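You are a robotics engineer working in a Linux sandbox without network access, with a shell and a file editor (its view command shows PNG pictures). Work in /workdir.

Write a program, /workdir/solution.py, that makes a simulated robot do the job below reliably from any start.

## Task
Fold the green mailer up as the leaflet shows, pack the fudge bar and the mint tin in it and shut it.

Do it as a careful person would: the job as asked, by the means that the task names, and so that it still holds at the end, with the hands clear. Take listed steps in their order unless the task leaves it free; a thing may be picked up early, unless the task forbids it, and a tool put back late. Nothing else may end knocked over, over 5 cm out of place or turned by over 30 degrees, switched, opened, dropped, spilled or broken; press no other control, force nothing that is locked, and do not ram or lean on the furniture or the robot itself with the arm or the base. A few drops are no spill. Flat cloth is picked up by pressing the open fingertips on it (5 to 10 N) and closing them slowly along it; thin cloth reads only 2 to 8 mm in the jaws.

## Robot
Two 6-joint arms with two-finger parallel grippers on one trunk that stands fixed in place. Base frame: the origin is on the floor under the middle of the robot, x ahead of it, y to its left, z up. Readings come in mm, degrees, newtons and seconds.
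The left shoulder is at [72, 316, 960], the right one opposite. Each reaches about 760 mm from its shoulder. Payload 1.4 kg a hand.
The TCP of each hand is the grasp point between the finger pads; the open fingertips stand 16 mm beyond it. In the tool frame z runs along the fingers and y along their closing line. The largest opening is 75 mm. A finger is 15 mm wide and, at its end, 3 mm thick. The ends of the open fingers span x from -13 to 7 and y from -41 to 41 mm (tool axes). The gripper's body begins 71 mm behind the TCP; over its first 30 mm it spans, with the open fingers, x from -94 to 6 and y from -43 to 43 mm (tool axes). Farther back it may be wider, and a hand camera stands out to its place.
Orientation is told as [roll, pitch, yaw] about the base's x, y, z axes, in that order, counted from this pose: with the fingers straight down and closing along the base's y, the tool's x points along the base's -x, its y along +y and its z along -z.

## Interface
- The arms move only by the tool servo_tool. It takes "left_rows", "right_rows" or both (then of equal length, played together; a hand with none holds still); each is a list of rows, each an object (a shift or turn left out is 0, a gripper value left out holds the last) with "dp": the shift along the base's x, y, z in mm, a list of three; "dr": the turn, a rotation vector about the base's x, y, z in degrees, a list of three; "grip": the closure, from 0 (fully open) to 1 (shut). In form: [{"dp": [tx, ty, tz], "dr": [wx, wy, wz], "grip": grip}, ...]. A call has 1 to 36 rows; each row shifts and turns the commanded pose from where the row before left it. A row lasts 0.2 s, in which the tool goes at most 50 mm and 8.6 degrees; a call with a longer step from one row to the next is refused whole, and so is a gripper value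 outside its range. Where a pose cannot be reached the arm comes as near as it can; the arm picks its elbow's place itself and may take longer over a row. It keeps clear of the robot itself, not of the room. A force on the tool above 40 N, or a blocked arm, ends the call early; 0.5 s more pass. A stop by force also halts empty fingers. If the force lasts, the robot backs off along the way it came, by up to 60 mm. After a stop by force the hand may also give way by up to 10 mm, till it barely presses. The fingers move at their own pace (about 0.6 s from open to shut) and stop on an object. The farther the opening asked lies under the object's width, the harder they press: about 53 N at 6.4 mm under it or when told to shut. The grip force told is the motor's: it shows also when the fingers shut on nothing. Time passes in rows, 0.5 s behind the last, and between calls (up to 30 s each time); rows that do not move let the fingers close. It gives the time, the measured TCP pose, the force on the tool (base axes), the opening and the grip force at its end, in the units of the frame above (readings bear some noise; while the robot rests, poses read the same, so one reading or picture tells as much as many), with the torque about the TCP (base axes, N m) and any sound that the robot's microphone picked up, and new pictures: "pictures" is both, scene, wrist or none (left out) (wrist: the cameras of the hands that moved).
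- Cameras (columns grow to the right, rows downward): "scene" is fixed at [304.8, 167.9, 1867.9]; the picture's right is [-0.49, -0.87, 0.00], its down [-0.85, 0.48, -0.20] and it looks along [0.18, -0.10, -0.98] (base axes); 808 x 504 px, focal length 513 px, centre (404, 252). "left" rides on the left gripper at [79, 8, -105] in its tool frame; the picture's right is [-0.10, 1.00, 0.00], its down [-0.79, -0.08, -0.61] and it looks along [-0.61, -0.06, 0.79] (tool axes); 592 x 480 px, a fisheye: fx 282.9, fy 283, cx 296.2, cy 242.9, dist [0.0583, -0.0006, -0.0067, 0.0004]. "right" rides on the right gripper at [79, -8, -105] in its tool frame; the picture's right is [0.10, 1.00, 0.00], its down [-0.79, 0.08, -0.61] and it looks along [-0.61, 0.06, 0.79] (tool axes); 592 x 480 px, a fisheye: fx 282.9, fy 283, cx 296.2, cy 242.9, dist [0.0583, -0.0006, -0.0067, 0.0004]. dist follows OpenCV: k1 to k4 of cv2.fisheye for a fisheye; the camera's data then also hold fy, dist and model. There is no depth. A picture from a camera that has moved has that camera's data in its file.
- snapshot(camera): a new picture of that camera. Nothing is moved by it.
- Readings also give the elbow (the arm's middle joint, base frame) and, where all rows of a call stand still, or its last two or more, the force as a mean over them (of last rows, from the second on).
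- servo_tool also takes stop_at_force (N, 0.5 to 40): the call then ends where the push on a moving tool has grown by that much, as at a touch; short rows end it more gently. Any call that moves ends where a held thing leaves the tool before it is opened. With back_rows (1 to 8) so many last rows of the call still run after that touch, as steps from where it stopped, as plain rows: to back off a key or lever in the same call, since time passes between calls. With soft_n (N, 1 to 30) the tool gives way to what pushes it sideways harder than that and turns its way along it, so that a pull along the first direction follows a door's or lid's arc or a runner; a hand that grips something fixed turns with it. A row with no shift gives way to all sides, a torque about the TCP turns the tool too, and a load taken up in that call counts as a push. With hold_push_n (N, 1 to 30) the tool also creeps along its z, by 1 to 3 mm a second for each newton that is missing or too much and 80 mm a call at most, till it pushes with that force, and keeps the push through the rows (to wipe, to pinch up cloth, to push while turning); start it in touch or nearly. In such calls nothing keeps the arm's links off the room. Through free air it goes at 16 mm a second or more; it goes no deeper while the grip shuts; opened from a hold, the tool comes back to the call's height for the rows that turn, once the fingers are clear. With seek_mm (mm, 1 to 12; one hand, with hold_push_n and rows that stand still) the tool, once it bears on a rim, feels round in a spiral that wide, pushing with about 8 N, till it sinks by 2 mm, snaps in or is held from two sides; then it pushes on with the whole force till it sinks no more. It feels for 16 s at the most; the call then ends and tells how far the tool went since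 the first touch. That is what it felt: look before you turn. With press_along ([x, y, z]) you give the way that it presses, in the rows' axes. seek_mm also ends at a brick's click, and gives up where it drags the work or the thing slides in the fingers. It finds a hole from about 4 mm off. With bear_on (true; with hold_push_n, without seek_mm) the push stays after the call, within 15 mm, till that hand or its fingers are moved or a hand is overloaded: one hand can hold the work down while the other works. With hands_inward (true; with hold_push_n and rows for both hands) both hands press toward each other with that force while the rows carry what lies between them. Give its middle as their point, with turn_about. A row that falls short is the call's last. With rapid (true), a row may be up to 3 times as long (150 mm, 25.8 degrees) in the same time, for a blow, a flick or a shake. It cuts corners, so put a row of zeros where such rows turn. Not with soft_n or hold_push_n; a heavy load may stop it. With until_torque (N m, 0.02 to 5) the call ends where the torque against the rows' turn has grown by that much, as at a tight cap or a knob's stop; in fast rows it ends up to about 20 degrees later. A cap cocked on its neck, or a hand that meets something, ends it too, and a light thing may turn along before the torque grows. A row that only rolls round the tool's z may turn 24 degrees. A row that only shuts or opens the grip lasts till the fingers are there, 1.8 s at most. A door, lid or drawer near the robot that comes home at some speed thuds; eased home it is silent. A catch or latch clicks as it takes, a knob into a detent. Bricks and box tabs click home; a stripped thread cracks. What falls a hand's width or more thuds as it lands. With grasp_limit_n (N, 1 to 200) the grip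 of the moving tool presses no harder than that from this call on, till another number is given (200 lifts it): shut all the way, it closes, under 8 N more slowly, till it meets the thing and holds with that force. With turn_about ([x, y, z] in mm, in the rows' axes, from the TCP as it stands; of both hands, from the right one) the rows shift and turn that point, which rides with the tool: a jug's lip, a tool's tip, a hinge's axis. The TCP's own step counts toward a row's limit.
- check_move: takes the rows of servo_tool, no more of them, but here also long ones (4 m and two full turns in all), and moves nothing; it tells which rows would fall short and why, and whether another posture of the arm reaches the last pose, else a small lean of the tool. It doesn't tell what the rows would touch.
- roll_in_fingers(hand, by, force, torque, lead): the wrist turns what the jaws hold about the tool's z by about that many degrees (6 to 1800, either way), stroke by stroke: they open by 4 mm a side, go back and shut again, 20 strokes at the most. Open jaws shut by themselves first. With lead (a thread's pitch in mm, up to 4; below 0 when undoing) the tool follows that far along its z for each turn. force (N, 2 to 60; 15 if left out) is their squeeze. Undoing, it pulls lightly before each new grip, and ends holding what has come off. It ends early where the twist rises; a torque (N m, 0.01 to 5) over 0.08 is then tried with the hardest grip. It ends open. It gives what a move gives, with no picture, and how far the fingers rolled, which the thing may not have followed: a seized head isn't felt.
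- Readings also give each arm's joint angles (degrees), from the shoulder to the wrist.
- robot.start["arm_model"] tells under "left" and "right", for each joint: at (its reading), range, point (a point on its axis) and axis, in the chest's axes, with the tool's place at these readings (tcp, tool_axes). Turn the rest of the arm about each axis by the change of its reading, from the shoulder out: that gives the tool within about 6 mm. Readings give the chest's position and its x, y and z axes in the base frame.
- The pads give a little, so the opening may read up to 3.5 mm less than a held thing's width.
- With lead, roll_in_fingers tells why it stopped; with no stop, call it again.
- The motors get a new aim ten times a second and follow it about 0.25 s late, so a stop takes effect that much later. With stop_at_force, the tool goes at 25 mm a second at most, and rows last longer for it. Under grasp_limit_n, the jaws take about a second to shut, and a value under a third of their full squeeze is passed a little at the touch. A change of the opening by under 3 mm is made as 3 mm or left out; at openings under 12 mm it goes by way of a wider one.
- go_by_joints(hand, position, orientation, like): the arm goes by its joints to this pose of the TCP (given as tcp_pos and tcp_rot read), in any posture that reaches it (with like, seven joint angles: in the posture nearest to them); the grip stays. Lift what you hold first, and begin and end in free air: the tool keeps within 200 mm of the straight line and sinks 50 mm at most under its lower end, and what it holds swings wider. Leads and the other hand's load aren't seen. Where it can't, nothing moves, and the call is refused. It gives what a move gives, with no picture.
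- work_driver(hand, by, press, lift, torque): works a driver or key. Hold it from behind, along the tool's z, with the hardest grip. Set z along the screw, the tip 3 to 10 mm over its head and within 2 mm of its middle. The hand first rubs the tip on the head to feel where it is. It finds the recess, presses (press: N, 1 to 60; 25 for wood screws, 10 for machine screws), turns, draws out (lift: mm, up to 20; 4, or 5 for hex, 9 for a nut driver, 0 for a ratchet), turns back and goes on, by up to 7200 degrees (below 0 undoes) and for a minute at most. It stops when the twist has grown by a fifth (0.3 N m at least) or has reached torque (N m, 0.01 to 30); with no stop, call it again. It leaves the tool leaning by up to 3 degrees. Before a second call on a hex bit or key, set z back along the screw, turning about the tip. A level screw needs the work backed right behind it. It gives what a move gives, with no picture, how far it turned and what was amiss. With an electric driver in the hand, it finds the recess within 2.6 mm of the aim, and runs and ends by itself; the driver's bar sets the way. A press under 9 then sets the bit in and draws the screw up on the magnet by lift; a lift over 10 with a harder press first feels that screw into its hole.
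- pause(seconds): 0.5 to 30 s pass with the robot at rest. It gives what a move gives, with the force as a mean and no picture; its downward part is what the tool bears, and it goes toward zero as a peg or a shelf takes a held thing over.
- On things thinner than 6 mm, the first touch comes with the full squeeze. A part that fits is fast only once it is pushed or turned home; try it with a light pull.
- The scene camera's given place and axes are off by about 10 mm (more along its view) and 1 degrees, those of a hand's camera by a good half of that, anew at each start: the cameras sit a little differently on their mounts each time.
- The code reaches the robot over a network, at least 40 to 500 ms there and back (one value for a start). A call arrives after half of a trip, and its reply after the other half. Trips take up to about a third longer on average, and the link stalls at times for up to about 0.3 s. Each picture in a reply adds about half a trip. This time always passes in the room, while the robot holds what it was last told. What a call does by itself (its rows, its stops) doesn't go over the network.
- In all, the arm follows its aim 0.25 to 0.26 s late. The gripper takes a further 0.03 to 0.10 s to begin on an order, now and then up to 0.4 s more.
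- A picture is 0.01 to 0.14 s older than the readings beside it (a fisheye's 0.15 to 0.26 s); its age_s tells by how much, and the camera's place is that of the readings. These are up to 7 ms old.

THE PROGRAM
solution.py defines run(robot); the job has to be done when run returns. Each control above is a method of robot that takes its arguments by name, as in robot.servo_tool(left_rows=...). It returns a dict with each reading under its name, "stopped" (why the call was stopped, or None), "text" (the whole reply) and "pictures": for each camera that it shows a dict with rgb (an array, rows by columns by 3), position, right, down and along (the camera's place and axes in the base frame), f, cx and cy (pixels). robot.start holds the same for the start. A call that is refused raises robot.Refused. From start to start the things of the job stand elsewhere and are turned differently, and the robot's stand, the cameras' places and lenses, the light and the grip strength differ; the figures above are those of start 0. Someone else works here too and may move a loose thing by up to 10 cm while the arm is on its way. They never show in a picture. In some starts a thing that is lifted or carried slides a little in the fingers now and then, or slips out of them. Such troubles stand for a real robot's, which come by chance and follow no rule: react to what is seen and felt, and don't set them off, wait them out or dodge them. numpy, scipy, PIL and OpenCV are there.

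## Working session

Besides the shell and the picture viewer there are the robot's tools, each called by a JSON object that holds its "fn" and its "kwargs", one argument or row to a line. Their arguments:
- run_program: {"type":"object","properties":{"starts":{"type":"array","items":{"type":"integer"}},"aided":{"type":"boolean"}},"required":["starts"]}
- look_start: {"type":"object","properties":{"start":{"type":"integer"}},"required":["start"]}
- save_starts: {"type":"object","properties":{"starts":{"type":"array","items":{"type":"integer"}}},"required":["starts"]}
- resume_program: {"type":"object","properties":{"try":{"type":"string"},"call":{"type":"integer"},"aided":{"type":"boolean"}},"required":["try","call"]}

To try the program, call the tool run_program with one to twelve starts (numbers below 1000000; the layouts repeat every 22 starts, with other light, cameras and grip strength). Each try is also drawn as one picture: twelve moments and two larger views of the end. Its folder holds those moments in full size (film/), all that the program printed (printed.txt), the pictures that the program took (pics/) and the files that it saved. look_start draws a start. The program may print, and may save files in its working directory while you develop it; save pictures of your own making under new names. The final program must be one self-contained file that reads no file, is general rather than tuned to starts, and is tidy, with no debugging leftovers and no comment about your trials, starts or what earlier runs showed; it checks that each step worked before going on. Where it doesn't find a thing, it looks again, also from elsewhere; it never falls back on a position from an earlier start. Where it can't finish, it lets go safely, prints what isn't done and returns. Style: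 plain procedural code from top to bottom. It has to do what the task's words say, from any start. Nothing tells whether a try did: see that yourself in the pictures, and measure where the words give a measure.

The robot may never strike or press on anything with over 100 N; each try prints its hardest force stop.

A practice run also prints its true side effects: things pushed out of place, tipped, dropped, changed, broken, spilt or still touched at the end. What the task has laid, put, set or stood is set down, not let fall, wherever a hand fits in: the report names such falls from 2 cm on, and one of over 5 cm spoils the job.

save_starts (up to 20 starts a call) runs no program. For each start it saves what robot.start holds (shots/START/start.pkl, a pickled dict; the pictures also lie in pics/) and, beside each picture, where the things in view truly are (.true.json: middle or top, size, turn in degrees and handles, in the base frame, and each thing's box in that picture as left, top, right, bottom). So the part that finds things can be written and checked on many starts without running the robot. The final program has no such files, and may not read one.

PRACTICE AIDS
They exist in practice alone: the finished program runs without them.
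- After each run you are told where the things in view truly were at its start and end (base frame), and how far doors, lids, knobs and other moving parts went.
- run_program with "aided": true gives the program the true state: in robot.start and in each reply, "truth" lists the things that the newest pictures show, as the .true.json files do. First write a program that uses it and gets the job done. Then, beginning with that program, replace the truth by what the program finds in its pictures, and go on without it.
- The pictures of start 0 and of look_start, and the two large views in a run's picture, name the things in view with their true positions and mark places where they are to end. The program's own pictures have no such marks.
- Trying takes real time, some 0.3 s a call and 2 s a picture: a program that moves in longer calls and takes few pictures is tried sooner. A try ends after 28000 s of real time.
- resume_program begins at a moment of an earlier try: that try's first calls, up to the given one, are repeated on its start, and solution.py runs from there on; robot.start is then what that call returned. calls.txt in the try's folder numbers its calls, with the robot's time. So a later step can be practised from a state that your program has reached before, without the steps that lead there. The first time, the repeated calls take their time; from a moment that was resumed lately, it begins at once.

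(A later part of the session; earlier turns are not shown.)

```bash
cd /workdir; cat dev/parts/10_head.py dev/parts/20_mailer.py dev/parts/30_arms.py
```

```text
"""Fold the green mailer, pack the fudge bar and the mint tin in it, and shut it.

Lengths are in mm, angles in degrees.  The work frame is the robot's base frame with z = 0 on the table.
The mailer's frame lies in the middle of its floor: u to the right, v toward the lid, z up.
A hand's pose is (position of the point between its fingertips, tool axes).
"""
from contextlib import suppress
from types import SimpleNamespace

import cv2
import numpy as np
from scipy.ndimage import map_coordinates
from scipy.optimize import least_squares
from scipy.sparse.csgraph import dijkstra

TABLE_HEIGHT = 740.0
HANDS = ("left", "right")
SIDE = {"left": -1, "right": 1}
OTHER = {"left": "right", "right": "left"}
JOINTS = [0, 1, 3, 4, 5, 6]
TIP = 16.0
OPEN = 75.0
STIFFNESS = np.array([80.0, 80.0, 80.0, 40.0, 15.0, 15.0])

rig = SimpleNamespace()
box = SimpleNamespace()


class Failed(Exception):
    """A step did not work."""


# ---------------------------------------------------------------- geometry

def vec(*values):
    return np.array(values, float)


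def sin(angle):
    return np.sin(np.radians(angle))


def cos(angle):
    return np.cos(np.radians(angle))


def unit(v):
    return np.asarray(v, float) / np.linalg.norm(v)


def wrap(angle):
    return (angle + 180) % 360 - 180


def rotation(rotvec):
    return cv2.Rodrigues(np.radians(np.asarray(rotvec, float)))[0]


def rotvec(matrix):
    return np.degrees(cv2.Rodrigues(matrix)[0].ravel())


def yawed(angle):
    return rotation([0, 0, angle])


def squared_up(matrix):
    u, _, v = np.linalg.svd(matrix)
    return u @ v


def tool_axes(heading, lean=0.0, back=0.0):
    """Fingers down, with the hand's bulge toward `heading`.  The wrist then leans away from the bulge by `back`,
    and to the right of it by `lean`."""
    return yawed(heading) @ rotation([lean, 0, 0]) @ rotation([0, -back, 0]) @ np.diag([-1.0, 1.0, -1.0])


def along_outline(corners, step):
    """Points along a closed polygon, and the direction of its edge at each."""
    points, directions = [], []
    for a, b in zip(corners, np.roll(corners, -1, axis=0)):
        count = int(np.ceil(np.linalg.norm(b - a) / step))
        points += [a + (b - a) * (i + 0.5) / count for i in range(count)]
        directions += [unit(b - a)] * count
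    return np.array(points), np.array(directions)


# ---------------------------------------------------------------- the mailer's pattern

CARD = 3.0
FLOOR_U, FLOOR_V = 93.2, 56.5
EAR_U, WING_U = 90.0, 81.5
LID_V, TUCK_V = 119.5, 229.4
FRONT_EDGE, TUCK_EDGE, SIDE_EDGE = 119.7, 287.3, 225.0
WALL = 63.0


def make_panels():
    """name: parent, a point of its crease, the crease's axis, and its outline in the flat blank."""
    def panel(parent, pivot, axis, outline):
        outline = np.c_[np.array(outline, float), np.full(len(outline), CARD / 2)]
        rim, direction = along_outline(outline, 7.0)
        grid = np.mgrid[-228:229:12, -114:290:12].reshape(2, -1).T.astype(float)
        flat = outline[:, :2].astype(np.float32)
        face = [(*p, CARD / 2) for p in grid if cv2.pointPolygonTest(flat, tuple(p), True) > 2]
        return SimpleNamespace(parent=parent, pivot=vec(*pivot, CARD / 2), axis=vec(*axis, 0), outline=outline,
                               rim=rim, direction=direction, face=np.array(face).reshape(-1, 3))

    def both_halves(half):
        return half + [(-u, v) for u, v in reversed(half)]

    panels = {
        "floor": panel(None, (0, 0), (1, 0), both_halves([(94.5, -57.8), (94.5, 57.8)])),
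        "front": panel("floor", (0, -FLOOR_V), (-1, 0), both_halves([(91.3, -FRONT_EDGE), (91.3, -FLOOR_V)])),
        "back": panel("floor", (0, FLOOR_V), (1, 0), both_halves([(91.3, FLOOR_V), (91.3, 120.7)])),
        "lid": panel("back", (0, LID_V), (1, 0), both_halves([(83.5, LID_V), (83.5, 230.8)])),
        "tuck": panel("lid", (0, TUCK_V), (1, 0), both_halves(
            [(78.5, TUCK_V), (78.5, 266), (76.9, 274), (72.3, 281), (65.5, 285.6), (57.5, TUCK_EDGE)])),
    }
    ear = [(EAR_U, 60.5), (139, 60.5), (143.6, 65), (143.6, 103.5), (120, 116.4), (EAR_U, 116.4)]
    wing = [(WING_U, 123), (93, 125), (100, 128.5), (108, 134.5), (117.5, 144.5), (137, 169.6), (137, 204.6),
            (WING_U, 222.4)]
    for side in HANDS:
        s = SIDE[side]
        for name, parent, crease, outline in (
                ("front ear", "front", EAR_U, [(u, -v) for u, v in ear]),
                ("back ear", "back", EAR_U, ear),
                ("wing", "lid", WING_U, wing),
                ("outer", "floor", FLOOR_U, [(FLOOR_U, -57.8), (157.8, -57.8), (157.8, 57.8), (FLOOR_U, 57.8)]),
                ("top", side + " outer", 156.3, [(156.3, -55), (164.5, -55), (164.5, 55), (156.3, 55)]),
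                ("inner", side + " top", 163.2, [(163.2, -52.6), (SIDE_EDGE, -52.6), (SIDE_EDGE, 52.6), (163.2, 52.6)])):
            panels[f"{side} {name}"] = panel(parent, (s * crease, 0), (0, -s), [(s * u, v) for u, v in outline])
    return panels


PANELS = make_panels()


def panel_frames(place, folds):
    """For each panel, the (R, t) that takes its points in the flat blank to the work frame."""
    frames = {}
    for name, panel in PANELS.items():
        if panel.parent is None:
            frames[name] = yawed(place[2]), vec(place[0], place[1], 0)
        else:
            axes, origin = frames[panel.parent]
            turn = rotation(panel.axis * folds[name])
            frames[name] = axes @ turn, origin + axes @ (panel.pivot - turn @ panel.pivot)
    return frames


def mailer_points(place, folds, part="face"):
    frames = panel_frames(place, folds)
    return np.vstack([getattr(PANELS[name], part) @ axes.T + origin for name, (axes, origin) in frames.items()])


def on_box(u, v, z):
    return vec(box.place[0], box.place[1], 0) + yawed(box.place[2]) @ vec(u, v, z)


# ---------------------------------------------------------------- the arms

def load_arm(hand):
    """The arm's model, with balls round its links (centre, link, radius, radius against the trunk, finger side)."""
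    start = rig.robot.start
    model = start["arm_model"][hand]
    chest = vec(*start["chest position"]) - vec(0, 0, TABLE_HEIGHT)
    arm = SimpleNamespace(zero=np.array(model["at"])[JOINTS], limits=np.array(model["range"])[JOINTS],
                          points=np.array(model["point"])[JOINTS] + chest,
                          axes=np.array([unit(model["axis"][j]) for j in JOINTS]),
                          tool=squared_up(np.array(model["tool_axes"]).T),
                          offsets=np.zeros(6), shift=np.zeros(3), tip_shift=np.zeros(3))
    tcp = chest + model["tcp"]
    arm.tip = tcp + TIP * arm.tool[:, 2]
    arm.aim = arm.zero.copy()
    arm.opening = start[hand + "_width"]
    arm.force = np.zeros(3)
    arm.posture = arm.zero.copy()
    arm.astray = False

    camera_y = -8 * SIDE[hand]
    in_tool = [((x, s * y, z), radius, radius + 6, s) for s in (-1, 1) for x, y, z, radius in (
        (0, 2, 8, 9), (-5, 3, -4, 11), (-3, 4, -16, 11), (-22, 4, -16, 11), (-2, 7, -32, 14), (-22, 7, -32, 14),
        (-42, 7, -32, 14), (-3, 10, -50, 16), (-25, 10, -50, 16), (-50, 10, -50, 16), (-85, 10, -50, 16))]
    in_tool += [((x, y, -75), 18, 30, 0) for x in (-85, -58, -30, -3) for y in (-35, 0, 35)]
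    in_tool += [((-44, 0, z), 32, 42, 0) for z in (-100, -120, -140)] + [((-44, 0, -167), 36, 45, 0)]
    in_tool += [((-88, y, -100), 16, 25, 0) for y in (-15, 15)] + [((87, camera_y, -116), 20, 28, 0)]
    in_tool += [((x, camera_y * (x + 10) / 80, -118), 13, 18, 0) for x in range(-10, 71, 16)]
    balls = [(tcp + arm.tool @ centre, 5, *rest) for centre, *rest in in_tool]
    wrist = tcp + arm.tool @ vec(-44, 0, -167)
    _, shoulder, elbow, joint4, joint5, _ = arm.points
    forearm = unit(joint4 - elbow)
    above = np.cross(arm.axes[3], forearm)
    balls += [(wrist + (joint5 - wrist) * s, 3, 42, 48, 0) for s in (0.9, 1.6)]
    balls += [(joint4 + arm.axes[3] * s, 2, 48, 56, 0) for s in (-10, 10)]
    balls += [(p, 2, 42, 45, 0) for p in np.linspace(elbow + 58 * above * np.sign(above[2]) + 45 * forearm, joint4, 8)]
    balls += [(p, 1, 42, 0, 0) for p in np.linspace(shoulder, elbow, 8)]
    arm.centres, arm.links, arm.radii, arm.trunk_radii, arm.fingers = (np.array(column) for column in zip(*balls))
    return arm


def link_frames(arm, joints):
    axes, origin, frames = np.eye(3), np.zeros(3), []
    for axis, point, angle in zip(arm.axes, arm.points, joints - arm.zero):
        turn = rotation(axis * angle)
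        axes, origin = axes @ turn, origin + axes @ (point - turn @ point)
        frames.append((axes, origin))
    return frames


def model_pose(arm, joints):
    """Where the robot believes its hand to be at these joint readings."""
    axes, origin = link_frames(arm, joints)[-1]
    return axes @ arm.tip + origin, axes @ arm.tool


def true_pose(arm, joints):
    position, axes = model_pose(arm, joints + arm.offsets)
    return position + arm.shift + axes @ arm.tip_shift, axes


def tip_jacobian(arm, joints):
    frames = link_frames(arm, joints)
    tip = frames[-1][0] @ arm.tip + frames[-1][1]
    axes = np.array([f[0] @ axis for f, axis in zip(frames, arm.axes)])
    points = np.array([f[0] @ point + f[1] for f, point in zip(frames, arm.points)])
    return tip, frames[-1][0] @ arm.tool, np.r_[np.cross(axes, tip - points).T, 150 * axes.T]


def solve_joints(arm, pose, seed):
    """The joint readings near `seed` at which the hand truly stands at `pose`, or None."""
    joints, target = seed + arm.offsets, pose[0] - arm.shift - pose[1] @ arm.tip_shift
    for _ in range(25):
        tip, axes, jacobian = tip_jacobian(arm, joints)
        error = np.r_[target - tip, 150 * np.radians(rotvec(pose[1] @ axes.T))]
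        if np.abs(error).max() < 0.05:
            joints = joints - arm.offsets
            return joints if joint_margin(arm, joints) > 1 else None
        step = np.degrees(np.linalg.solve(jacobian.T @ jacobian + 20 * np.eye(6), jacobian.T @ error))
        joints = joints + step * min(1, 20 / np.abs(step).max())
    return None


def leaning_in(arm, joints, force):
    """The command at which the soft joints push with `force` on something that stops them at `joints`."""
    return joints + np.degrees(tip_jacobian(arm, joints)[2][:3].T @ force / 1000 / STIFFNESS)


def joint_margin(arm, joints):
    return np.minimum(joints - arm.limits[:, 0], arm.limits[:, 1] - joints).min()


def posture(hand, pose):
    """The elbow-up joint readings for a pose, or None."""
    arm = rig.arms[hand]
    reach = pose[0] - arm.points[0]
    azimuth = np.degrees(np.arctan2(reach[1], reach[0]))
    roll = wrap(azimuth - np.degrees(np.arctan2(-pose[1][1, 0], -pose[1][0, 0])))
    return solve_joints(arm, pose, vec(SIDE[hand] * azimuth, 35, 90, 40, 80, SIDE[hand] * np.clip(roll, -100, 100)))


def arm_balls(hand, joints, opening):
    arm = rig.arms[hand]
    frames = link_frames(arm, joints)
    centres = arm.centres + np.outer(arm.fingers * opening / 2, arm.tool[:, 1])
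    axes, origins = np.array([f[0] for f in frames]), np.array([f[1] for f in frames])
    return np.einsum("nij,nj->ni", axes[arm.links], centres) + origins[arm.links]


def least_distance(a, radii_a, b, radii_b):
    squares = (a * a).sum(1)[:, None] + (b * b).sum(1) - 2 * a @ b.T
    return (np.sqrt(np.maximum(squares, 0)) - radii_a[:, None] - radii_b).min(initial=1000)


def self_clearance(hand, joints, opening, other_joints=None):
    """How far the arm keeps from the trunk's plate and from the other arm."""
    arm, other = rig.arms[hand], rig.arms[OTHER[hand]]
    balls = arm_balls(hand, joints, opening)
    outside = np.maximum(0, np.maximum(vec(-200, -500, 65) - balls, balls - vec(152, 500, 108)))
    others = arm_balls(OTHER[hand], other.aim if other_joints is None else other_joints, other.opening)
    return min((np.linalg.norm(outside, axis=1) - arm.trunk_radii).min(),
               least_distance(balls, arm.radii, others, other.radii))


def room_clearance(hand, joints, opening, obstacles):
    """How far the arm keeps from the table and from the given points."""
    arm = rig.arms[hand]
    balls = arm_balls(hand, joints + arm.offsets, opening) + arm.shift
    return min((balls[:, 2] - arm.radii).min(), least_distance(balls, arm.radii, obstacles, 0))
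```

```bash
cd /workdir; cat dev/parts/40_motion.py dev/parts/50_vision.py
```

```text
# ---------------------------------------------------------------- moving

def joints_now(hand):
    return np.array(rig.reply[hand + "_joint angles"])[JOINTS]


def pose_now(hand):
    return true_pose(rig.arms[hand], joints_now(hand))


def aimed_pose(hand):
    return true_pose(rig.arms[hand], rig.arms[hand].posture)


def width_now(hand):
    return rig.reply[hand + "_width"]


def stop(position, axes, opening=None, force=(0, 0, 0)):
    """A waypoint: the hand's pose, its opening, and the force that it puts on what it touches there."""
    return position, axes, opening, np.array(force, float)


def play(tracks, **options):
    """Send each hand's track, a list of (posture, opening, force), one row for each entry."""
    count = max(len(track) for track in tracks.values())
    heard = ""
    for first in range(0, count, 36):
        rows, before = {}, {hand: dict(vars(rig.arms[hand])) for hand in tracks}
        for hand, track in tracks.items():
            arm = rig.arms[hand]
            rows[hand + "_rows"] = []
            for i in range(first, min(count, first + 36)):
                arm.posture, opening, arm.force = track[min(i, len(track) - 1)]
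                aim = leaning_in(arm, arm.posture, arm.force)
                (p0, r0), (p1, r1) = model_pose(arm, arm.aim), model_pose(arm, aim)
                row = {"dp": (p1 - p0 - TIP * (r1[:, 2] - r0[:, 2])).tolist(), "dr": rotvec(r1 @ r0.T).tolist()}
                if opening != arm.opening:
                    row["grip"] = float(1 - opening / OPEN)
                rows[hand + "_rows"].append(row)
                arm.aim, arm.opening = aim, opening
        try:
            rig.reply = rig.robot.servo_tool(**rows, **options)
        except rig.robot.Refused as refusal:
            for hand in tracks:
                vars(rig.arms[hand]).update(before[hand])
            raise Failed(f"a move was refused: {refusal}") from None
        heard += rig.reply["text"]
        if rig.reply["stopped"] or "out of reach" in rig.reply["text"]:
            for hand in tracks:
                arm = rig.arms[hand]
                arm.aim = arm.posture = joints_now(hand)
                arm.force, arm.astray = np.zeros(3), True
            raise Failed("a move was cut short: %s" % (rig.reply["stopped"] or "out of reach"))
    return heard


def straight_track(hand, stops, speed=80, turn=32, start=None):
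    """The track through the stops in straight lines; None if it is out of reach."""
    arm = rig.arms[hand]
    joints, opening, force = start or (arm.posture, arm.opening, arm.force)
    (position, axes), track = true_pose(arm, joints), []
    for target, target_axes, target_opening, target_force in stops:
        target_opening = opening if target_opening is None else target_opening
        shift, swing = target - position, rotvec(target_axes @ axes.T)
        steps = int(np.ceil(max(np.linalg.norm(shift) / (0.2 * speed), np.linalg.norm(swing) / (0.2 * turn),
                                np.linalg.norm(target_force - force) / (0.05 * speed), 0.5)))
        for share in np.arange(1, steps + 1) / steps:
            joints = solve_joints(arm, (position + share * shift, rotation(share * swing) @ axes), joints)
            if joints is None:
                return None
            track.append((joints, round(opening + share * (target_opening - opening), 1),
                          force + share * (target_force - force)))
        position, axes, opening, force = target, target_axes, target_opening, target_force
    return track


def move(hand, stops, speed=80, turn=32, hold=0.0, **options):
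    """Take one hand through the stops, and let it stay at the last for `hold` seconds."""
    track = straight_track(hand, stops, speed, turn)
    if track is None:
        raise Failed(f"the {hand} hand can't reach its path")
    return play({hand: track + track[-1:] * round(hold / 0.2)}, **options)


def set_opening(hand, opening, hold=0.6, **options):
    arm = rig.arms[hand]
    return play({hand: [(arm.posture, opening, arm.force)] * max(1, round(hold / 0.2))}, **options)


def joint_track(hand, postures, opening):
    """The track that goes by the joints from each of the postures to the next."""
    arm, track = rig.arms[hand], []
    for a, b in zip(postures, postures[1:]):
        poses = [model_pose(arm, joints) for joints in np.linspace(a, b, 9)]
        rows = max(max(np.linalg.norm(p1 - p0) / 42, np.linalg.norm(rotvec(r1 @ r0.T)) / 8)
                   for (p0, r0), (p1, r1) in zip(poses, poses[1:]))
        track += [(joints, opening, np.zeros(3)) for joints in np.linspace(a, b, int(8 * rows) + 2)[1:]]
    return track


def obstacle_points():
    points = [mailer_points(box.place, box.folds), mailer_points(box.place, box.folds, "rim"), rig.fixtures]
    points += [item_points(name, place) for name, place in rig.items.items()]
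    points = np.vstack(points)
    return points[points[:, 2] > 5]


def route(hand, goal, opening):
    """A track to the posture `goal` that keeps clear of everything, or None."""
    arm, obstacles = rig.arms[hand], obstacle_points()
    widths = {opening, arm.opening}

    def clearance(joints):
        return min(min(room_clearance(hand, joints, w, obstacles), self_clearance(hand, joints, w) + 8) for w in widths)

    def is_clear(a, b):
        ends = [(nodes[i], room) for i, room in enumerate(room_at_ends) if i in (a, b)]
        return all(clearance(joints) >= min([14] + [room - 1 + 0.3 * np.abs(joints - end).max() for end, room in ends])
                   for joints in np.linspace(nodes[a], nodes[b], int(np.abs(nodes[a] - nodes[b]).max() / 2.5) + 4)[1:-1])

    nodes, aside = [arm.posture, goal], vec(0, -SIDE[hand], 0)
    room_at_ends = [clearance(joints) for joints in nodes]
    for end in nodes[:2]:
        position, axes = true_pose(arm, end)
        places = [position - d * axes[:, 2] for d in (40, 100)] + [position + vec(0, 0, d) for d in (50, 120)]
        places += [vec(*position[:2], z) + d * aside + vec(x, 0, 0)
                   for z in (position[2] + 40, 200, 275) for d in (0, 110, 220) for x in (0, -80)]
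        nodes += [solve_joints(arm, (place, axes), end) for place in places]
        nodes += [posture(hand, (place, tool_axes(0, 0, back))) for place in places[4:] for back in (0, 30) if place[2] > 190]
    nodes = np.array(nodes[:2] + [joints for joints in nodes[2:] if joints is not None and clearance(joints) > 14])
    costs, checked = np.linalg.norm((nodes[:, None] - nodes) * vec(1, 1, 1, 0.7, 0.7, 0.4), axis=2) + 4, set()
    for _ in range(400):
        before = dijkstra(costs, indices=0, return_predecessors=True)[1]
        if before[1] < 0:
            break
        way = [1]
        while way[0] != 0:
            way.insert(0, before[way[0]])
        for a, b in zip(way, way[1:]):
            if (a, b) not in checked and not is_clear(a, b):
                costs[a, b] = costs[b, a] = 0
                break
            checked.add((a, b))
        else:
            return joint_track(hand, list(nodes[way]), opening)
    return None


def travel(hand, place, hold=0.2, **options):
    """Go through free air to a stop."""
    goal = posture(hand, place)
    track = None if goal is None else route(hand, goal, rig.arms[hand].opening if place[2] is None else place[2])
    if track is None:
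        raise Failed(f"the {hand} hand finds no way to its place")
    play({hand: track + track[-1:] * round(hold / 0.2)}, **options)


def rest_pose(hand):
    return stop(vec(290, -330 * SIDE[hand], 190), tool_axes(0), 0)


def is_resting(hand):
    return np.linalg.norm(aimed_pose(hand)[0] - rest_pose(hand)[0]) < 1


def rest(hand):
    if not is_resting(hand):
        travel(hand, rest_pose(hand))


def back_off(hand):
    """Let go of what the hand holds or presses on, setting an item down first, and draw the fingers back."""
    arm = rig.arms[hand]
    position, axes = pose_now(hand)
    if arm.opening == 0 and width_now(hand) > 40 and axes[2, 2] < -0.6:
        with suppress(Failed):
            move(hand, [stop(vec(*position[:2], 9), axes)], 25, stop_at_force=10)
    position, axes = pose_now(hand)
    opening = min(OPEN, width_now(hand) + 14) if arm.opening == 0 and width_now(hand) > 1.5 else arm.opening
    move(hand, [stop(position, axes, opening)], hold=0.6)
    for way in (-70 * axes[:, 2], vec(0, 0, 70), -35 * axes[:, 2]):
        if straight_track(hand, [stop(position + way, axes)]):
            move(hand, [stop(position + way, axes)], hold=0.2)
            break
    if arm.astray:
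        arm.aim = arm.posture = joints_now(hand)
        rig.reply = rig.robot.go_by_joints(hand=hand, position=list(rig.reply[hand + "_tcp_pos"]),
                                           orientation=list(rig.reply[hand + "_tcp_rot"]))
        arm.astray = False


def withdraw():
    """Take both hands off their work and back to their rests."""
    for hand in sorted(HANDS, key=lambda hand: width_now(hand) > 1.5 and rig.arms[hand].opening == 0):
        with suppress(Failed, rig.robot.Refused):
            if not is_resting(hand):
                back_off(hand)
    for hand in 2 * HANDS:
        with suppress(Failed):
            rest(hand)


# ---------------------------------------------------------------- seeing

ITEMS = {"fudge bar": vec(85, 48, 18), "mint tin": vec(76, 48, 18)}
FINGER_POINTS = np.array([[6.0, -39.0, -1.6], [6.0, 39.0, -1.6]])


def given_camera(picture):
    axes = squared_up(np.c_[picture["right"], picture["down"], picture["along"]])
    return np.array(picture["position"]) - vec(0, 0, TABLE_HEIGHT), axes


def hand_camera(hand, joints):
    arm = rig.arms[hand]
    position, axes = true_pose(arm, joints)
    return position + axes @ arm.camera[0], axes @ arm.camera[1]


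def project(view, points):
    lens = view.lens
    local = (points - view.camera[0]) @ view.camera[1]
    radius = np.hypot(local[..., 0], local[..., 1]) + 1e-9
    angle = np.arctan2(radius, local[..., 2])
    if "dist" in lens:
        spread = angle * np.polyval([*lens["dist"][::-1], 1], np.minimum(angle, 1.5) ** 2)
    else:
        spread = np.tan(np.minimum(angle, 1.4))
    focal = vec(lens["f"], lens.get("fy", lens["f"]))
    return local[..., :2] * (spread / radius)[..., None] * focal + vec(lens["cx"] - 0.5, lens["cy"] - 0.5)


def sample(image, pixels, order=0):
    return map_coordinates(image, [pixels[..., 1], pixels[..., 0]], order=order, cval=0)


def make_view(name, picture):
    """A picture with its camera's pose, a score for each colour (over 1 where it is that colour),
    and the pixels that no arm hides."""
    view = SimpleNamespace(name=name, lens={k: v for k, v in picture.items() if k != "rgb"},
                           joints={hand: joints_now(hand) for hand in HANDS})
    view.camera = rig.scene_camera if name == "scene" else hand_camera(name, view.joints[name])
    red, green, blue = cv2.split(cv2.GaussianBlur(picture["rgb"].astype(np.float32), (0, 0), 0.7))
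    total = red + green + blue + 25
    warmth, redness = (red - blue) / total, (red - green) / total
    like_wood = (warmth > 0.1) & (redness > 0.02) & (redness < 0.17) & (total > 200)
    wood_warmth, wood_total = (np.median(m[like_wood]) if like_wood.sum() > 500 else usual
                               for m, usual in ((warmth, 0.18), (total, 450)))
    mailer = np.minimum((2 * green - red - blue) / total / 0.11, 1.2 - redness / 0.05)
    view.colour = {
        "mailer": mailer,
        "table": np.minimum((warmth - wood_warmth + 0.18) / 0.1, np.minimum(2 - mailer, 2 - redness / 0.22)),
        "fudge bar": redness / 0.25,
        "mint tin": np.minimum((wood_warmth - warmth) / 0.08, np.minimum(2 - mailer, total / wood_total / 0.55)),
    }
    view.brightness = total / wood_total

    view.clear = np.ones(total.shape, np.uint8)
    if name != "scene":
        view.clear[:] = 0
        cv2.circle(view.clear, (round(picture["cx"]), round(picture["cy"])), 305, 1, -1)
        view.clear[385:] = 0
    for hand, arm in rig.arms.items():
        balls = arm_balls(hand, view.joints[hand] + arm.offsets, width_now(hand)) + arm.shift
        distances = np.linalg.norm(balls - view.camera[0], axis=1)
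        ahead = (balls - view.camera[0]) @ view.camera[1][:, 2] > 0.3 * distances
        for pixel, radius, distance, shows in zip(project(view, balls), arm.radii, distances, ahead):
            if shows and distance > 62 and not (hand == name and radius > 16):
                size = picture["f"] * (radius + (0 if hand == name else 6)) / distance
                cv2.circle(view.clear, tuple(pixel.round().astype(int).tolist()), int(size) + 2, 0, -1)
    return view


def take_views(*names):
    return [make_view(name, rig.robot.snapshot(camera=name)["pictures"][name]) for name in names]


def mailer_faces(place, folds):
    """Each panel as (points of its rim, the rim's directions, half its thickness as a vector)."""
    return [(PANELS[name].rim @ axes.T + origin, PANELS[name].direction @ axes.T, axes[:, 2] * CARD / 2)
            for name, (axes, origin) in panel_frames(place, folds).items()]


def make_cuboid(size):
    square = np.array([[-1, -1], [1, -1], [1, 1], [-1, 1]])
    return [along_outline(np.insert(square, axis, side, axis=1) * (size - vec(1, 1, 1)) / 2 + vec(0, 0, size[2] / 2), 6.0)
            for axis in range(3) for side in (-1, 1)]


TIN_TOP = [(x * a, y * b, 17.5) for x, y in ((1, 1), (-1, 1), (-1, -1), (1, -1))
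           for a, b in ((37.5, 17), (35.5, 21.5), (31, 23.5))[::x * y]]
COLOURED_FACES = {"fudge bar": make_cuboid(ITEMS["fudge bar"]), "mint tin": [along_outline(np.array(TIN_TOP), 4.0)]}


def item_faces(name, place, height=0.0):
    axes = yawed(place[2])
    return [(rim @ axes.T + vec(place[0], place[1], height), direction @ axes.T, np.zeros(3))
            for rim, direction in COLOURED_FACES[name]]


def item_points(name, place):
    return np.vstack([face[0] for face in item_faces(name, place)])


def near_rims(view, faces):
    return np.vstack([rim + half * np.sign((view.camera[0] - rim[0]) @ half) for rim, _, half in faces])


def silhouette(view, faces, shrink=1):
    mask = np.zeros([(n + shrink - 1) // shrink for n in view.clear.shape], np.uint8)
    pixels = (project(view, np.vstack([face[0] for face in faces])) * 8 / shrink).round().astype(np.int32)
    for polygon in np.split(pixels, np.cumsum([len(face[0]) for face in faces])[:-1]):
        cv2.fillPoly(mask, [polygon], 1, shift=3)
    return mask


def find_edges(view, faces, colour, reach, hidden=None):
    """Match the model's outline with the edge of a colour.  Gives the rim points' numbers, the pixels found,
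    the outward directions there, and how many points should have shown."""
    points = near_rims(view, faces)
    pixels = project(view, points)
    along = project(view, points + np.vstack([face[1] for face in faces])) - pixels
    lengths = np.linalg.norm(along, axis=1)
    normals = np.c_[along[:, 1], -along[:, 0]] / (lengths[:, None] + 1e-9)
    mask = silhouette(view, faces)
    sides = [sum(sample(mask, pixels + s * d * normals) for d in (3, 5)) for s in (1, -1)]
    normals *= np.where(sides[0] > sides[1], -1, 1)[:, None]
    clear = view.clear if hidden is None else view.clear & ~hidden
    shows = (np.abs(sides[0].astype(int) - sides[1]) == 2) & (lengths > 0.12)
    shows &= (sample(clear, pixels + 4 * normals) > 0) & (sample(clear, pixels - 4 * normals) > 0)
    numbers = np.flatnonzero(shows)

    steps = np.arange(-reach - 3, reach + 3.01, 0.5)
    probes = pixels[numbers, None] + steps[:, None] * normals[numbers, None]
    score, free = sample(view.colour[colour], probes, 1), sample(clear, probes) > 0
    k = np.arange(6, len(steps) - 6)
    crossing = (score[:, k] >= 1) & (score[:, k + 1] < 1) & (score[:, k - 4] > 1.1) & (score[:, k + 6] < 0.9)
    cost = np.where(crossing & free[:, k + 6], np.abs(steps[k]), np.inf)
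    rows = np.flatnonzero(np.isfinite(cost.min(axis=1)))
    best = k[cost[rows].argmin(axis=1)]
    offsets = steps[best] + 0.5 * (score[rows, best] - 1) / (score[rows, best] - score[rows, best + 1])
    found = numbers[rows]
    return found, pixels[found] + offsets[:, None] * normals[found], normals[found], len(numbers)


def edge_errors(view, faces, match):
    numbers, pixels, normals, _ = match
    return ((project(view, near_rims(view, faces)[numbers]) - pixels) * normals).sum(axis=1)


def fit_outline(views, model, guess, spread, colour, reaches=(14, 8, 5, 3), hidden=None):
    """Adjust the numbers that `model` turns into faces till its outline lies on the colour's edges.
    Gives the numbers, and the share of the outline that was found where it should be."""
    values = np.array(guess, float)
    for reach in reaches:
        faces = model(values)
        matches = [find_edges(view, faces, colour, reach, hidden and hidden[view.name]) for view in views]

        def misfit(trial):
            faces = model(trial)
            errors = [edge_errors(view, faces, match) for view, match in zip(views, matches)]
            return np.concatenate(errors + [(trial - guess) / spread])

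        result = least_squares(misfit, values, loss="cauchy", f_scale=reach / 3, x_scale=spread, max_nfev=12)
        values = result.x
    return values, (np.abs(result.fun[:-len(values)]) < 2.5).sum() / max(20, sum(match[3] for match in matches))


def closed(mask, size):
    return cv2.morphologyEx(mask.astype(np.uint8), cv2.MORPH_CLOSE, cv2.getStructuringElement(cv2.MORPH_ELLIPSE, (size, size)))


def greenness(view):
    """1 where a view shows the mailer's colour, -1 where it shows something else, 0 where it shows nothing or an item."""
    item = (view.colour["fudge bar"] > 1) | (view.colour["mint tin"] > 1)
    return np.where(closed(view.colour["mailer"] > 1, 7), 1, np.where(item, 0, -1)).astype(np.float32) * view.clear


def search_place(views, folds, centre, span, step):
    """The place within `span` (x, y, turn) of `centre` at which the most of the mailer falls on green."""
    points = np.vstack([mailer_points((0, 0, 0), folds)[::9], mailer_points((0, 0, 0), folds, "rim")[::9]])
    grid = np.mgrid[-span[0]:span[0] + 1:step, -span[1]:span[1] + 1:step, 0:1].reshape(3, -1).T + vec(*centre[:2], 0)
    maps = [cv2.GaussianBlur(greenness(view), (0, 0), 3) for view in views]
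    best = (-np.inf, None)
    for turn in centre[2] + np.arange(-span[2], span[2] + 1, step / 2):
        placed = grid[:, None] + points @ yawed(turn).T
        scores = sum(sample(image, project(view, placed)).mean(axis=1) for view, image in zip(views, maps))
        if scores.max() > best[0]:
            best = scores.max(), vec(*grid[scores.argmax(), :2], wrap(turn))
    return best[1]
```

```bash
cd /workdir; cat dev/parts/55_calib.py dev/parts/57_table.py dev/parts/58_locate.py dev/parts/60_tools.py
```

```text
# ---------------------------------------------------------------- learning where the hands truly are

def fit_camera(view, faces):
    """Move a view's camera till the mailer's outline fits."""
    for reach in (24, 16, 10, 6, 4, 3):
        match = find_edges(view, faces, "mailer", reach)
        position, axes = view.camera

        def misfit(change):
            view.camera = position + change[:3], rotation(change[3:]) @ axes
            return np.r_[edge_errors(view, faces, match), change * reach * vec(1, 1, 1, 5, 5, 5) / 100]

        errors = misfit(least_squares(misfit, np.zeros(6), loss="cauchy", f_scale=reach / 4, max_nfev=15).x)
    return match if (np.abs(errors[:-6]) < 2).sum() > max(60, 0.6 * match[3]) else None


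def find_fingertips(views):
    """The pixels of the open fingers' ends: the tops of what is dark in all of a hand's views."""
    backdrop = np.mean([view.brightness for view in views], axis=0)
    tips = []
    for left in (185, 320):
        window = cv2.resize(backdrop[165:265, left:left + 100], None, fx=4, fy=4, interpolation=cv2.INTER_CUBIC)
        dark = window < 0.5 * (np.percentile(window, 3) + np.percentile(window[:120], 20))
        _, labels, stats, _ = cv2.connectedComponentsWithStats(dark.astype(np.uint8))
        rows, columns = np.nonzero(labels == 1 + stats[1:, cv2.CC_STAT_AREA].argmax())
        top = rows < rows.min() + 8
        tips.append((vec(columns[top].mean(), rows[top].mean()) - 1.5) / 4 + (left, 165))
    if not 130 < np.linalg.norm(tips[0] - tips[1]) < 190:
        raise Failed("the fingertips don't show in the hand's camera")
    return np.array(tips)


def adjust_arms(views):
    """Fit the arms' joint offsets, their shifts, the cameras' mounts and the blank's place to views of the flat blank."""
    flat = dict.fromkeys(PANELS, 0.0)
    faces = mailer_faces(box.place, flat)
    matches = []
    for view in views:
        seen_at = search_place([view], flat, box.place, (60, 60, 15), 10)
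        turn = yawed(box.place[2] - seen_at[2])
        view.camera = vec(*box.place[:2], 0) + turn @ (view.camera[0] - vec(*seen_at[:2], 0)), turn @ view.camera[1]
        matches.append(fit_camera(view, faces))
    views, matches = [v for v, m in zip(views, matches) if m], [m for m in matches if m]
    if min(sum(view.name == hand for view in views) for hand in HANDS) < 4:
        raise Failed("the hands' cameras don't see enough of the mailer")
    tips = {hand: find_fingertips([view for view in views if view.name == hand]) for hand in HANDS}
    lenses = {view.name: view.lens for view in views}
    place = box.place.copy()
    spread = np.r_[np.tile(np.repeat([0.7, 3, 12, 10, 0.7, 1.5], 3), 2), 30, 30, 5]

    def misfit(change):
        errors = [change / spread]
        for hand, own in zip(HANDS, (change[:18], change[18:36])):
            arm = rig.arms[hand]
            arm.offsets, arm.shift, arm.tip_shift = own[:6], own[6:9], own[15:]
            arm.camera = arm.mount[0] + own[9:12], arm.mount[1] @ rotation(own[12:15])
            in_tool = SimpleNamespace(lens=lenses[hand], camera=arm.camera)
            errors.append(2 * (project(in_tool, FINGER_POINTS) - tips[hand]).ravel())
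        box.place = place + change[36:]
        faces = mailer_faces(box.place, flat)
        for view, match in zip(views, matches):
            view.camera = hand_camera(view.name, view.joints[view.name])
            errors.append(0.3 * edge_errors(view, faces, match))
        return np.concatenate(errors)

    change = least_squares(misfit, np.zeros(39), x_scale=spread, max_nfev=8).x
    change = least_squares(misfit, change, x_scale=spread, loss="soft_l1", max_nfev=10).x
    if np.median(np.abs(misfit(change)[47:])) > 0.3 * 1.6:
        raise Failed("the hands' pictures don't agree with each other")
    return views


def lookout_poses(hand, count):
    """Poses, as unlike each other as can be, from which the hand's camera looks at the flat blank."""
    arm, obstacles, target = rig.arms[hand], obstacle_points(), on_box(0, 50, 0)
    options = []
    for heading in range(-75, 76, 25):
        for lean in (-15, 10, 30, 50):
            for back in (-20, 0, 20):
                axes = tool_axes(heading, SIDE[hand] * lean, back)
                sight = axes @ arm.mount[1] @ unit(vec(0, -0.25, 1))
                for distance in (260, 330, 400):
                    position = target - distance * sight - axes @ arm.mount[0]
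                    joints = posture(hand, (position, axes)) if sight[2] < -0.5 and position[2] > 70 else None
                    if joints is not None and min(room_clearance(hand, joints, OPEN, obstacles) - 25,
                                                  self_clearance(hand, joints, OPEN)) > 15:
                        options.append((joints, (position, axes)))
                        break
    chosen = []
    while options and len(chosen) < count:
        taken = [arm.aim] + [joints for joints, _ in chosen]
        novelty = [min(np.linalg.norm((joints - other) * vec(1, 1, 1, 1, 1, 0.5)) for other in taken) for joints, _ in options]
        chosen.append(options.pop(int(np.argmax(novelty))))
    return [pose for _, pose in sorted(chosen, key=lambda option: option[0][5])]


def get_ready(robot):
    rig.robot, rig.reply = robot, robot.start
    rig.arms = {hand: load_arm(hand) for hand in HANDS}
    for hand, arm in rig.arms.items():
        (position, axes), camera = true_pose(arm, arm.zero), given_camera(robot.start["pictures"][hand])
        arm.mount = arm.camera = (camera[0] - position) @ axes, axes.T @ camera[1]
    rig.scene_camera = given_camera(robot.start["pictures"]["scene"])
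    rig.items = {}
    rig.fixtures = np.mgrid[620:621, -450:451:25, 20:321:25].reshape(3, -1).T.astype(float)
    box.folds = dict.fromkeys(PANELS, 0.0)
    box.place, box.latched = vec(400, 0, 0), set()


def calibrate():
    """Find the flat blank, and use it as a target for both hands' cameras."""
    for hand in HANDS:
        rest(hand)
    box.place = search_place(take_views("scene", *HANDS), box.folds, vec(420, 50, 0), (220, 380, 180), 20)
    views = []
    for hand in HANDS:
        for pose in lookout_poses(hand, 8):
            travel(hand, stop(*pose, OPEN), hold=0.4)
            views += take_views(hand)
        rest(hand)
    views = adjust_arms(views)
    scene, = take_views("scene")
    if fit_camera(scene, mailer_faces(box.place, box.folds)):
        rig.scene_camera = scene.camera
    return views


def map_table(views):
    """Find the table's near edge and ends, and the foot of the leaflet that stands at its back."""
    xs, ys = np.arange(120, 850, 5), np.arange(-750, 751, 5)
    grid = np.stack([*np.meshgrid(xs, ys, indexing="ij"), np.zeros((len(xs), len(ys)))], axis=-1)
    votes = np.zeros((2, len(xs), len(ys)))
    for view in views:
        pixels, sight = project(view, grid), grid - view.camera[0]
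        weight = sample(view.clear, pixels) * (sight[..., 2] / np.linalg.norm(sight, axis=-1)) ** 4
        votes += weight * [sample(view.colour["table"], pixels) > 1, sample(view.colour["mailer"], pixels) < 1]
    wood = votes[0] > 0.3 * votes[1] + 1e-3
    wood = cv2.morphologyEx(wood.astype(np.uint8), cv2.MORPH_OPEN, np.ones((5, 5))) > 0
    middle = np.abs(ys) < 450
    near = np.percentile(xs[wood[:, middle].argmax(axis=0)], 35)
    strip = wood[(xs > near + 20) & (xs < near + 220)].mean(axis=0) > 0.4
    behind = xs > near + 370
    blank = np.zeros(wood.shape, np.uint8)
    for rim, _, _ in mailer_faces(box.place, box.folds):
        cv2.fillPoly(blank, [((rim[:, 1::-1] - (ys[0], xs[0])) / 5).round().astype(np.int32)], 1)
    solid = ~wood & (cv2.dilate(blank, np.ones((5, 5))) == 0)
    solid = cv2.morphologyEx(solid.astype(np.uint8), cv2.MORPH_OPEN, np.ones((5, 25))) > 0
    rows = np.flatnonzero(behind & solid[:, np.abs(ys) < 380].any(axis=1))
    far = xs[rows[0]] if len(rows) else near + 430
    rig.table = SimpleNamespace(near=near, far=far, right=ys[strip].min(), left=ys[strip].max())
    rig.fixtures = np.mgrid[far:far + 1, -450:451:25, 20:321:25].reshape(3, -1).T.astype(float)



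# ---------------------------------------------------------------- finding the mailer and the items again

def overlap(views, maps, faces):
    return sum((silhouette(view, faces, 2) * image).sum() for view, image in zip(views, maps))


def fit_mailer(views, names, span):
    """The mailer's place, its folds with the named ones measured, and the share of its outline that fits."""
    folds, maps = dict(box.folds), [greenness(view)[::2, ::2] for view in views]
    place = search_place(views, folds, box.place, span, span[0] // 6)
    place = fit_outline(views, lambda values: mailer_faces(values, folds), place, vec(10, 10, 4), "mailer", (12, 7))[0]
    for name in names + names[:-1][::-1]:
        angles = box.folds[name] + np.arange(-144, 110, 6)
        angles = angles[(angles > (-50 if "ear" in name else -6)) & (angles < 125)]
        folds[name] = max(angles, key=lambda angle: overlap(views, maps, mailer_faces(place, {**folds, name: angle}))
                          - 0.5 * abs(angle - box.folds[name]))
    values, share = fit_outline(views, lambda values: mailer_faces(values[:3], {**folds, **dict(zip(names, values[3:]))}),
                                np.r_[place, [folds[name] for name in names]], np.r_[10, 10, 4, [3] * len(names)],
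                                "mailer", (7, 4, 3))
    return values[:3], {**folds, **dict(zip(names, values[3:]))}, share


def looks():
    """Ever more views of the table: first with the hands at rest, then from other places."""
    for hand in HANDS:
        rest(hand)
    views = take_views("scene", *HANDS)
    yield views
    for x, y, heading in ((330, 440, 25), (340, 170, -20)):
        for hand in HANDS:
            travel(hand, stop(vec(x, -y * SIDE[hand], 215), tool_axes(-heading * SIDE[hand], 0, 12), 0), hold=0.4)
            views = views + take_views(hand)
            rest(hand)
        yield views


def locate(*names):
    """Bring the mailer's place and the named folds up to date."""
    for views in looks():
        for span in ((30, 30, 10), (132, 132, 44)):
            place, folds, share = fit_mailer(views, list(names), span)
            if share > 0.55:
                box.place, box.folds = place, folds
                return
    raise Failed("the mailer doesn't look as it should")


def in_mailer(place):
    return box.folds["left outer"] > 60 and (np.abs((place - box.place) @ yawed(box.place[2]))[:2] < (85, 55)).all()


def fit_item(name, views):
    """An item's place on the table or in the mailer, or None if the views don't show it."""
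    table, (length, width, height) = rig.table, ITEMS[name]
    xs, ys = np.arange(table.near - 20, table.far, 4), np.arange(table.right - 20, table.left + 21, 4)
    grid = np.stack([*np.meshgrid(xs, ys, indexing="ij"), np.full((len(xs), len(ys)), height - 3)], axis=-1)
    shown, seen = np.zeros((2, len(xs), len(ys)), np.float32)
    for view in views:
        pixels, sight = project(view, grid), grid - view.camera[0]
        weight = sample(view.clear, pixels) * (sight[..., 2] / np.linalg.norm(sight, axis=-1)) ** 2
        shown += weight * sample(closed(view.colour[name] > 1, 5), pixels)
        seen += weight
    best = (0.55, None)
    for turn in range(-90, 90, 10):
        local = np.abs(np.mgrid[-68:69:4, -68:69:4].transpose(1, 2, 0) @ yawed(turn)[:2, :2])
        beyond = (local - vec(length, width) / 2).max(axis=2)
        inside, around = ([cv2.filter2D(image, -1, part / part.sum()) for image in (shown, seen)]
                          for part in (beyond < 0, (beyond > 8) & (beyond < 20)))
        scores = inside[0] / (inside[1] + 0.05) - 2 * around[0] / (around[1] + 0.01)
        if scores.max() > best[0]:
            best = scores.max(), vec(*grid.reshape(-1, 3)[scores.argmax(), :2], turn)
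    if best[1] is None:
        return None
    floor = CARD if in_mailer(best[1]) else 0
    place, share = fit_outline(views, lambda values: item_faces(name, values, floor), best[1], vec(8, 8, 8), name, (8, 5, 3))
    return place if share > 0.4 else None


def locate_items(*names):
    missing = list(names)
    for views in looks() if missing else ():
        for name in list(missing):
            place = fit_item(name, views)
            if place is not None:
                rig.items[name] = place
                missing.remove(name)
        if not missing:
            break
    if missing:
        raise Failed(f"the {missing[0]} is nowhere to be seen")


# ---------------------------------------------------------------- holding the mailer down, and lifting a flap

def planned(hand, stops):
    """A few postures along the stops, and how much room they leave to the joints' limits and the robot itself."""
    first = posture(hand, stops[0])
    track = None if first is None else straight_track(hand, stops, 250, 100, (first, stops[0][2], stops[0][3]))
    if track is None:
        return None, -np.inf
    away = posture(OTHER[hand], rest_pose(OTHER[hand]))
    return track, min(min(2 * joint_margin(rig.arms[hand], joints), self_clearance(hand, joints, opening, away))
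                      for joints, opening, _ in track)


def hold_stops(point, axes, force):
    point = point - vec(0, 0, min(axes[2] @ (x, y, 0) for x in (-5, 6) for y in (-3, 3)))
    return [stop(point + vec(0, 0, 25), axes, 0), stop(point, axes, 0), stop(point, axes, 0, (0, 0, -force))]


def hold_down(hand, stops):
    travel(hand, stops[0])
    move(hand, stops[1:], 50)


def let_up(hand, height=30):
    position, axes = aimed_pose(hand)
    move(hand, [stop(position, axes), stop(position + vec(0, 0, height), axes)], 100)


def grip_card(hand, force):
    set_opening(hand, 0, 1.2, grasp_limit_n=force)
    if not 1.2 < width_now(hand) < 9:
        raise Failed(f"the {hand} hand hasn't got the card")


def flap_frame(crease, outward, flip, back=0.0):
    """Gives stops for the outer fingertip in the upright plane that runs from a point of a crease toward `outward`."""
    out = yawed(outward)[:, 0]

    def at(distance, height, tilt, opening, push=0.0, lift=0.0):
        axes = tool_axes(outward + 90 * flip, flip * tilt, back)
        point = vec(*crease[:2], height) + distance * out
        return stop(point + axes[:, 1] * flip * opening / 2, axes, opening, vec(0, 0, lift) - push * out)

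    return at


def work(hand, stops, speed=80, turn=32, hold=0.0):
    """Take a hand through the stops; the other one, if it holds the mailer down, leans against its push."""
    track, other = straight_track(hand, stops, speed, turn), rig.arms[OTHER[hand]]
    if track is None:
        raise Failed(f"the {hand} hand can't reach its path")
    track += track[-1:] * round(hold / 0.2)
    bracing = [(other.posture, other.opening, vec(*-0.5 * force[:2], other.force[2])) for _, _, force in track]
    return play({hand: track, OTHER[hand]: bracing} if other.force[2] < 0 else {hand: track})


def swing(hand, stops, speed=80):
    """Push a flap round through the stops, each aimed farther by what the soft arm fell short at those before."""
    extra = np.zeros(3)
    for position, axes, opening, force in stops:
        work(hand, [stop(position + extra, axes, opening, force)], speed)
        extra = np.clip(extra + 0.6 * (position - pose_now(hand)[0]), -14, 14)


def bear_down(hand, force, hold=0.0):
    """Press with this force where the fingertips now stand."""
    return move(hand, [stop(pose_now(hand)[0], aimed_pose(hand)[1], None, force)], 100, hold=hold)


def lift_stops(at, length, angle, push=10):
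    """Set a fingertip against a flat flap's edge, carry the edge up by friction, and let it go."""
    stops = [at(length + 12, 25, 6, 40), at(length + 12, 0, 6, 40, 0, -3), at(length, 0, 6, 40, 4, -4),
             at(length, 0, 6, 40, push, -4)]
    for a in np.linspace(0, angle, 7)[1:]:
        stops.append(at(length * cos(a), length * sin(a) + 0.5, 6 - 0.85 * a, 40, push * cos(a) + 2 * sin(a), 2 * cos(a) - push * sin(a)))
    return stops + [stop(*stops[-1][:3]), at(length + 15, length * sin(angle), 10, 40)]


def lift_edge(hand, stops):
    travel(hand, stops[0])
    move(hand, stops[1:2], 60, hold=0.2)
    work(hand, stops[2:4], 40, hold=0.2)
    work(hand, stops[4:-2], 90, hold=1)
    work(hand, stops[-2:], 120)


def pushing(at, angle, radius, force=0.0, tilt=50, down=0.0):
    """The stop at which shut fingers bear on the back of a flap that stands at `angle`."""
    return at(radius * cos(angle) + 4 * sin(angle), radius * sin(angle) - 3 * cos(angle) + 1.5, tilt, 0,
              force * sin(angle), force * cos(angle) - down)
```

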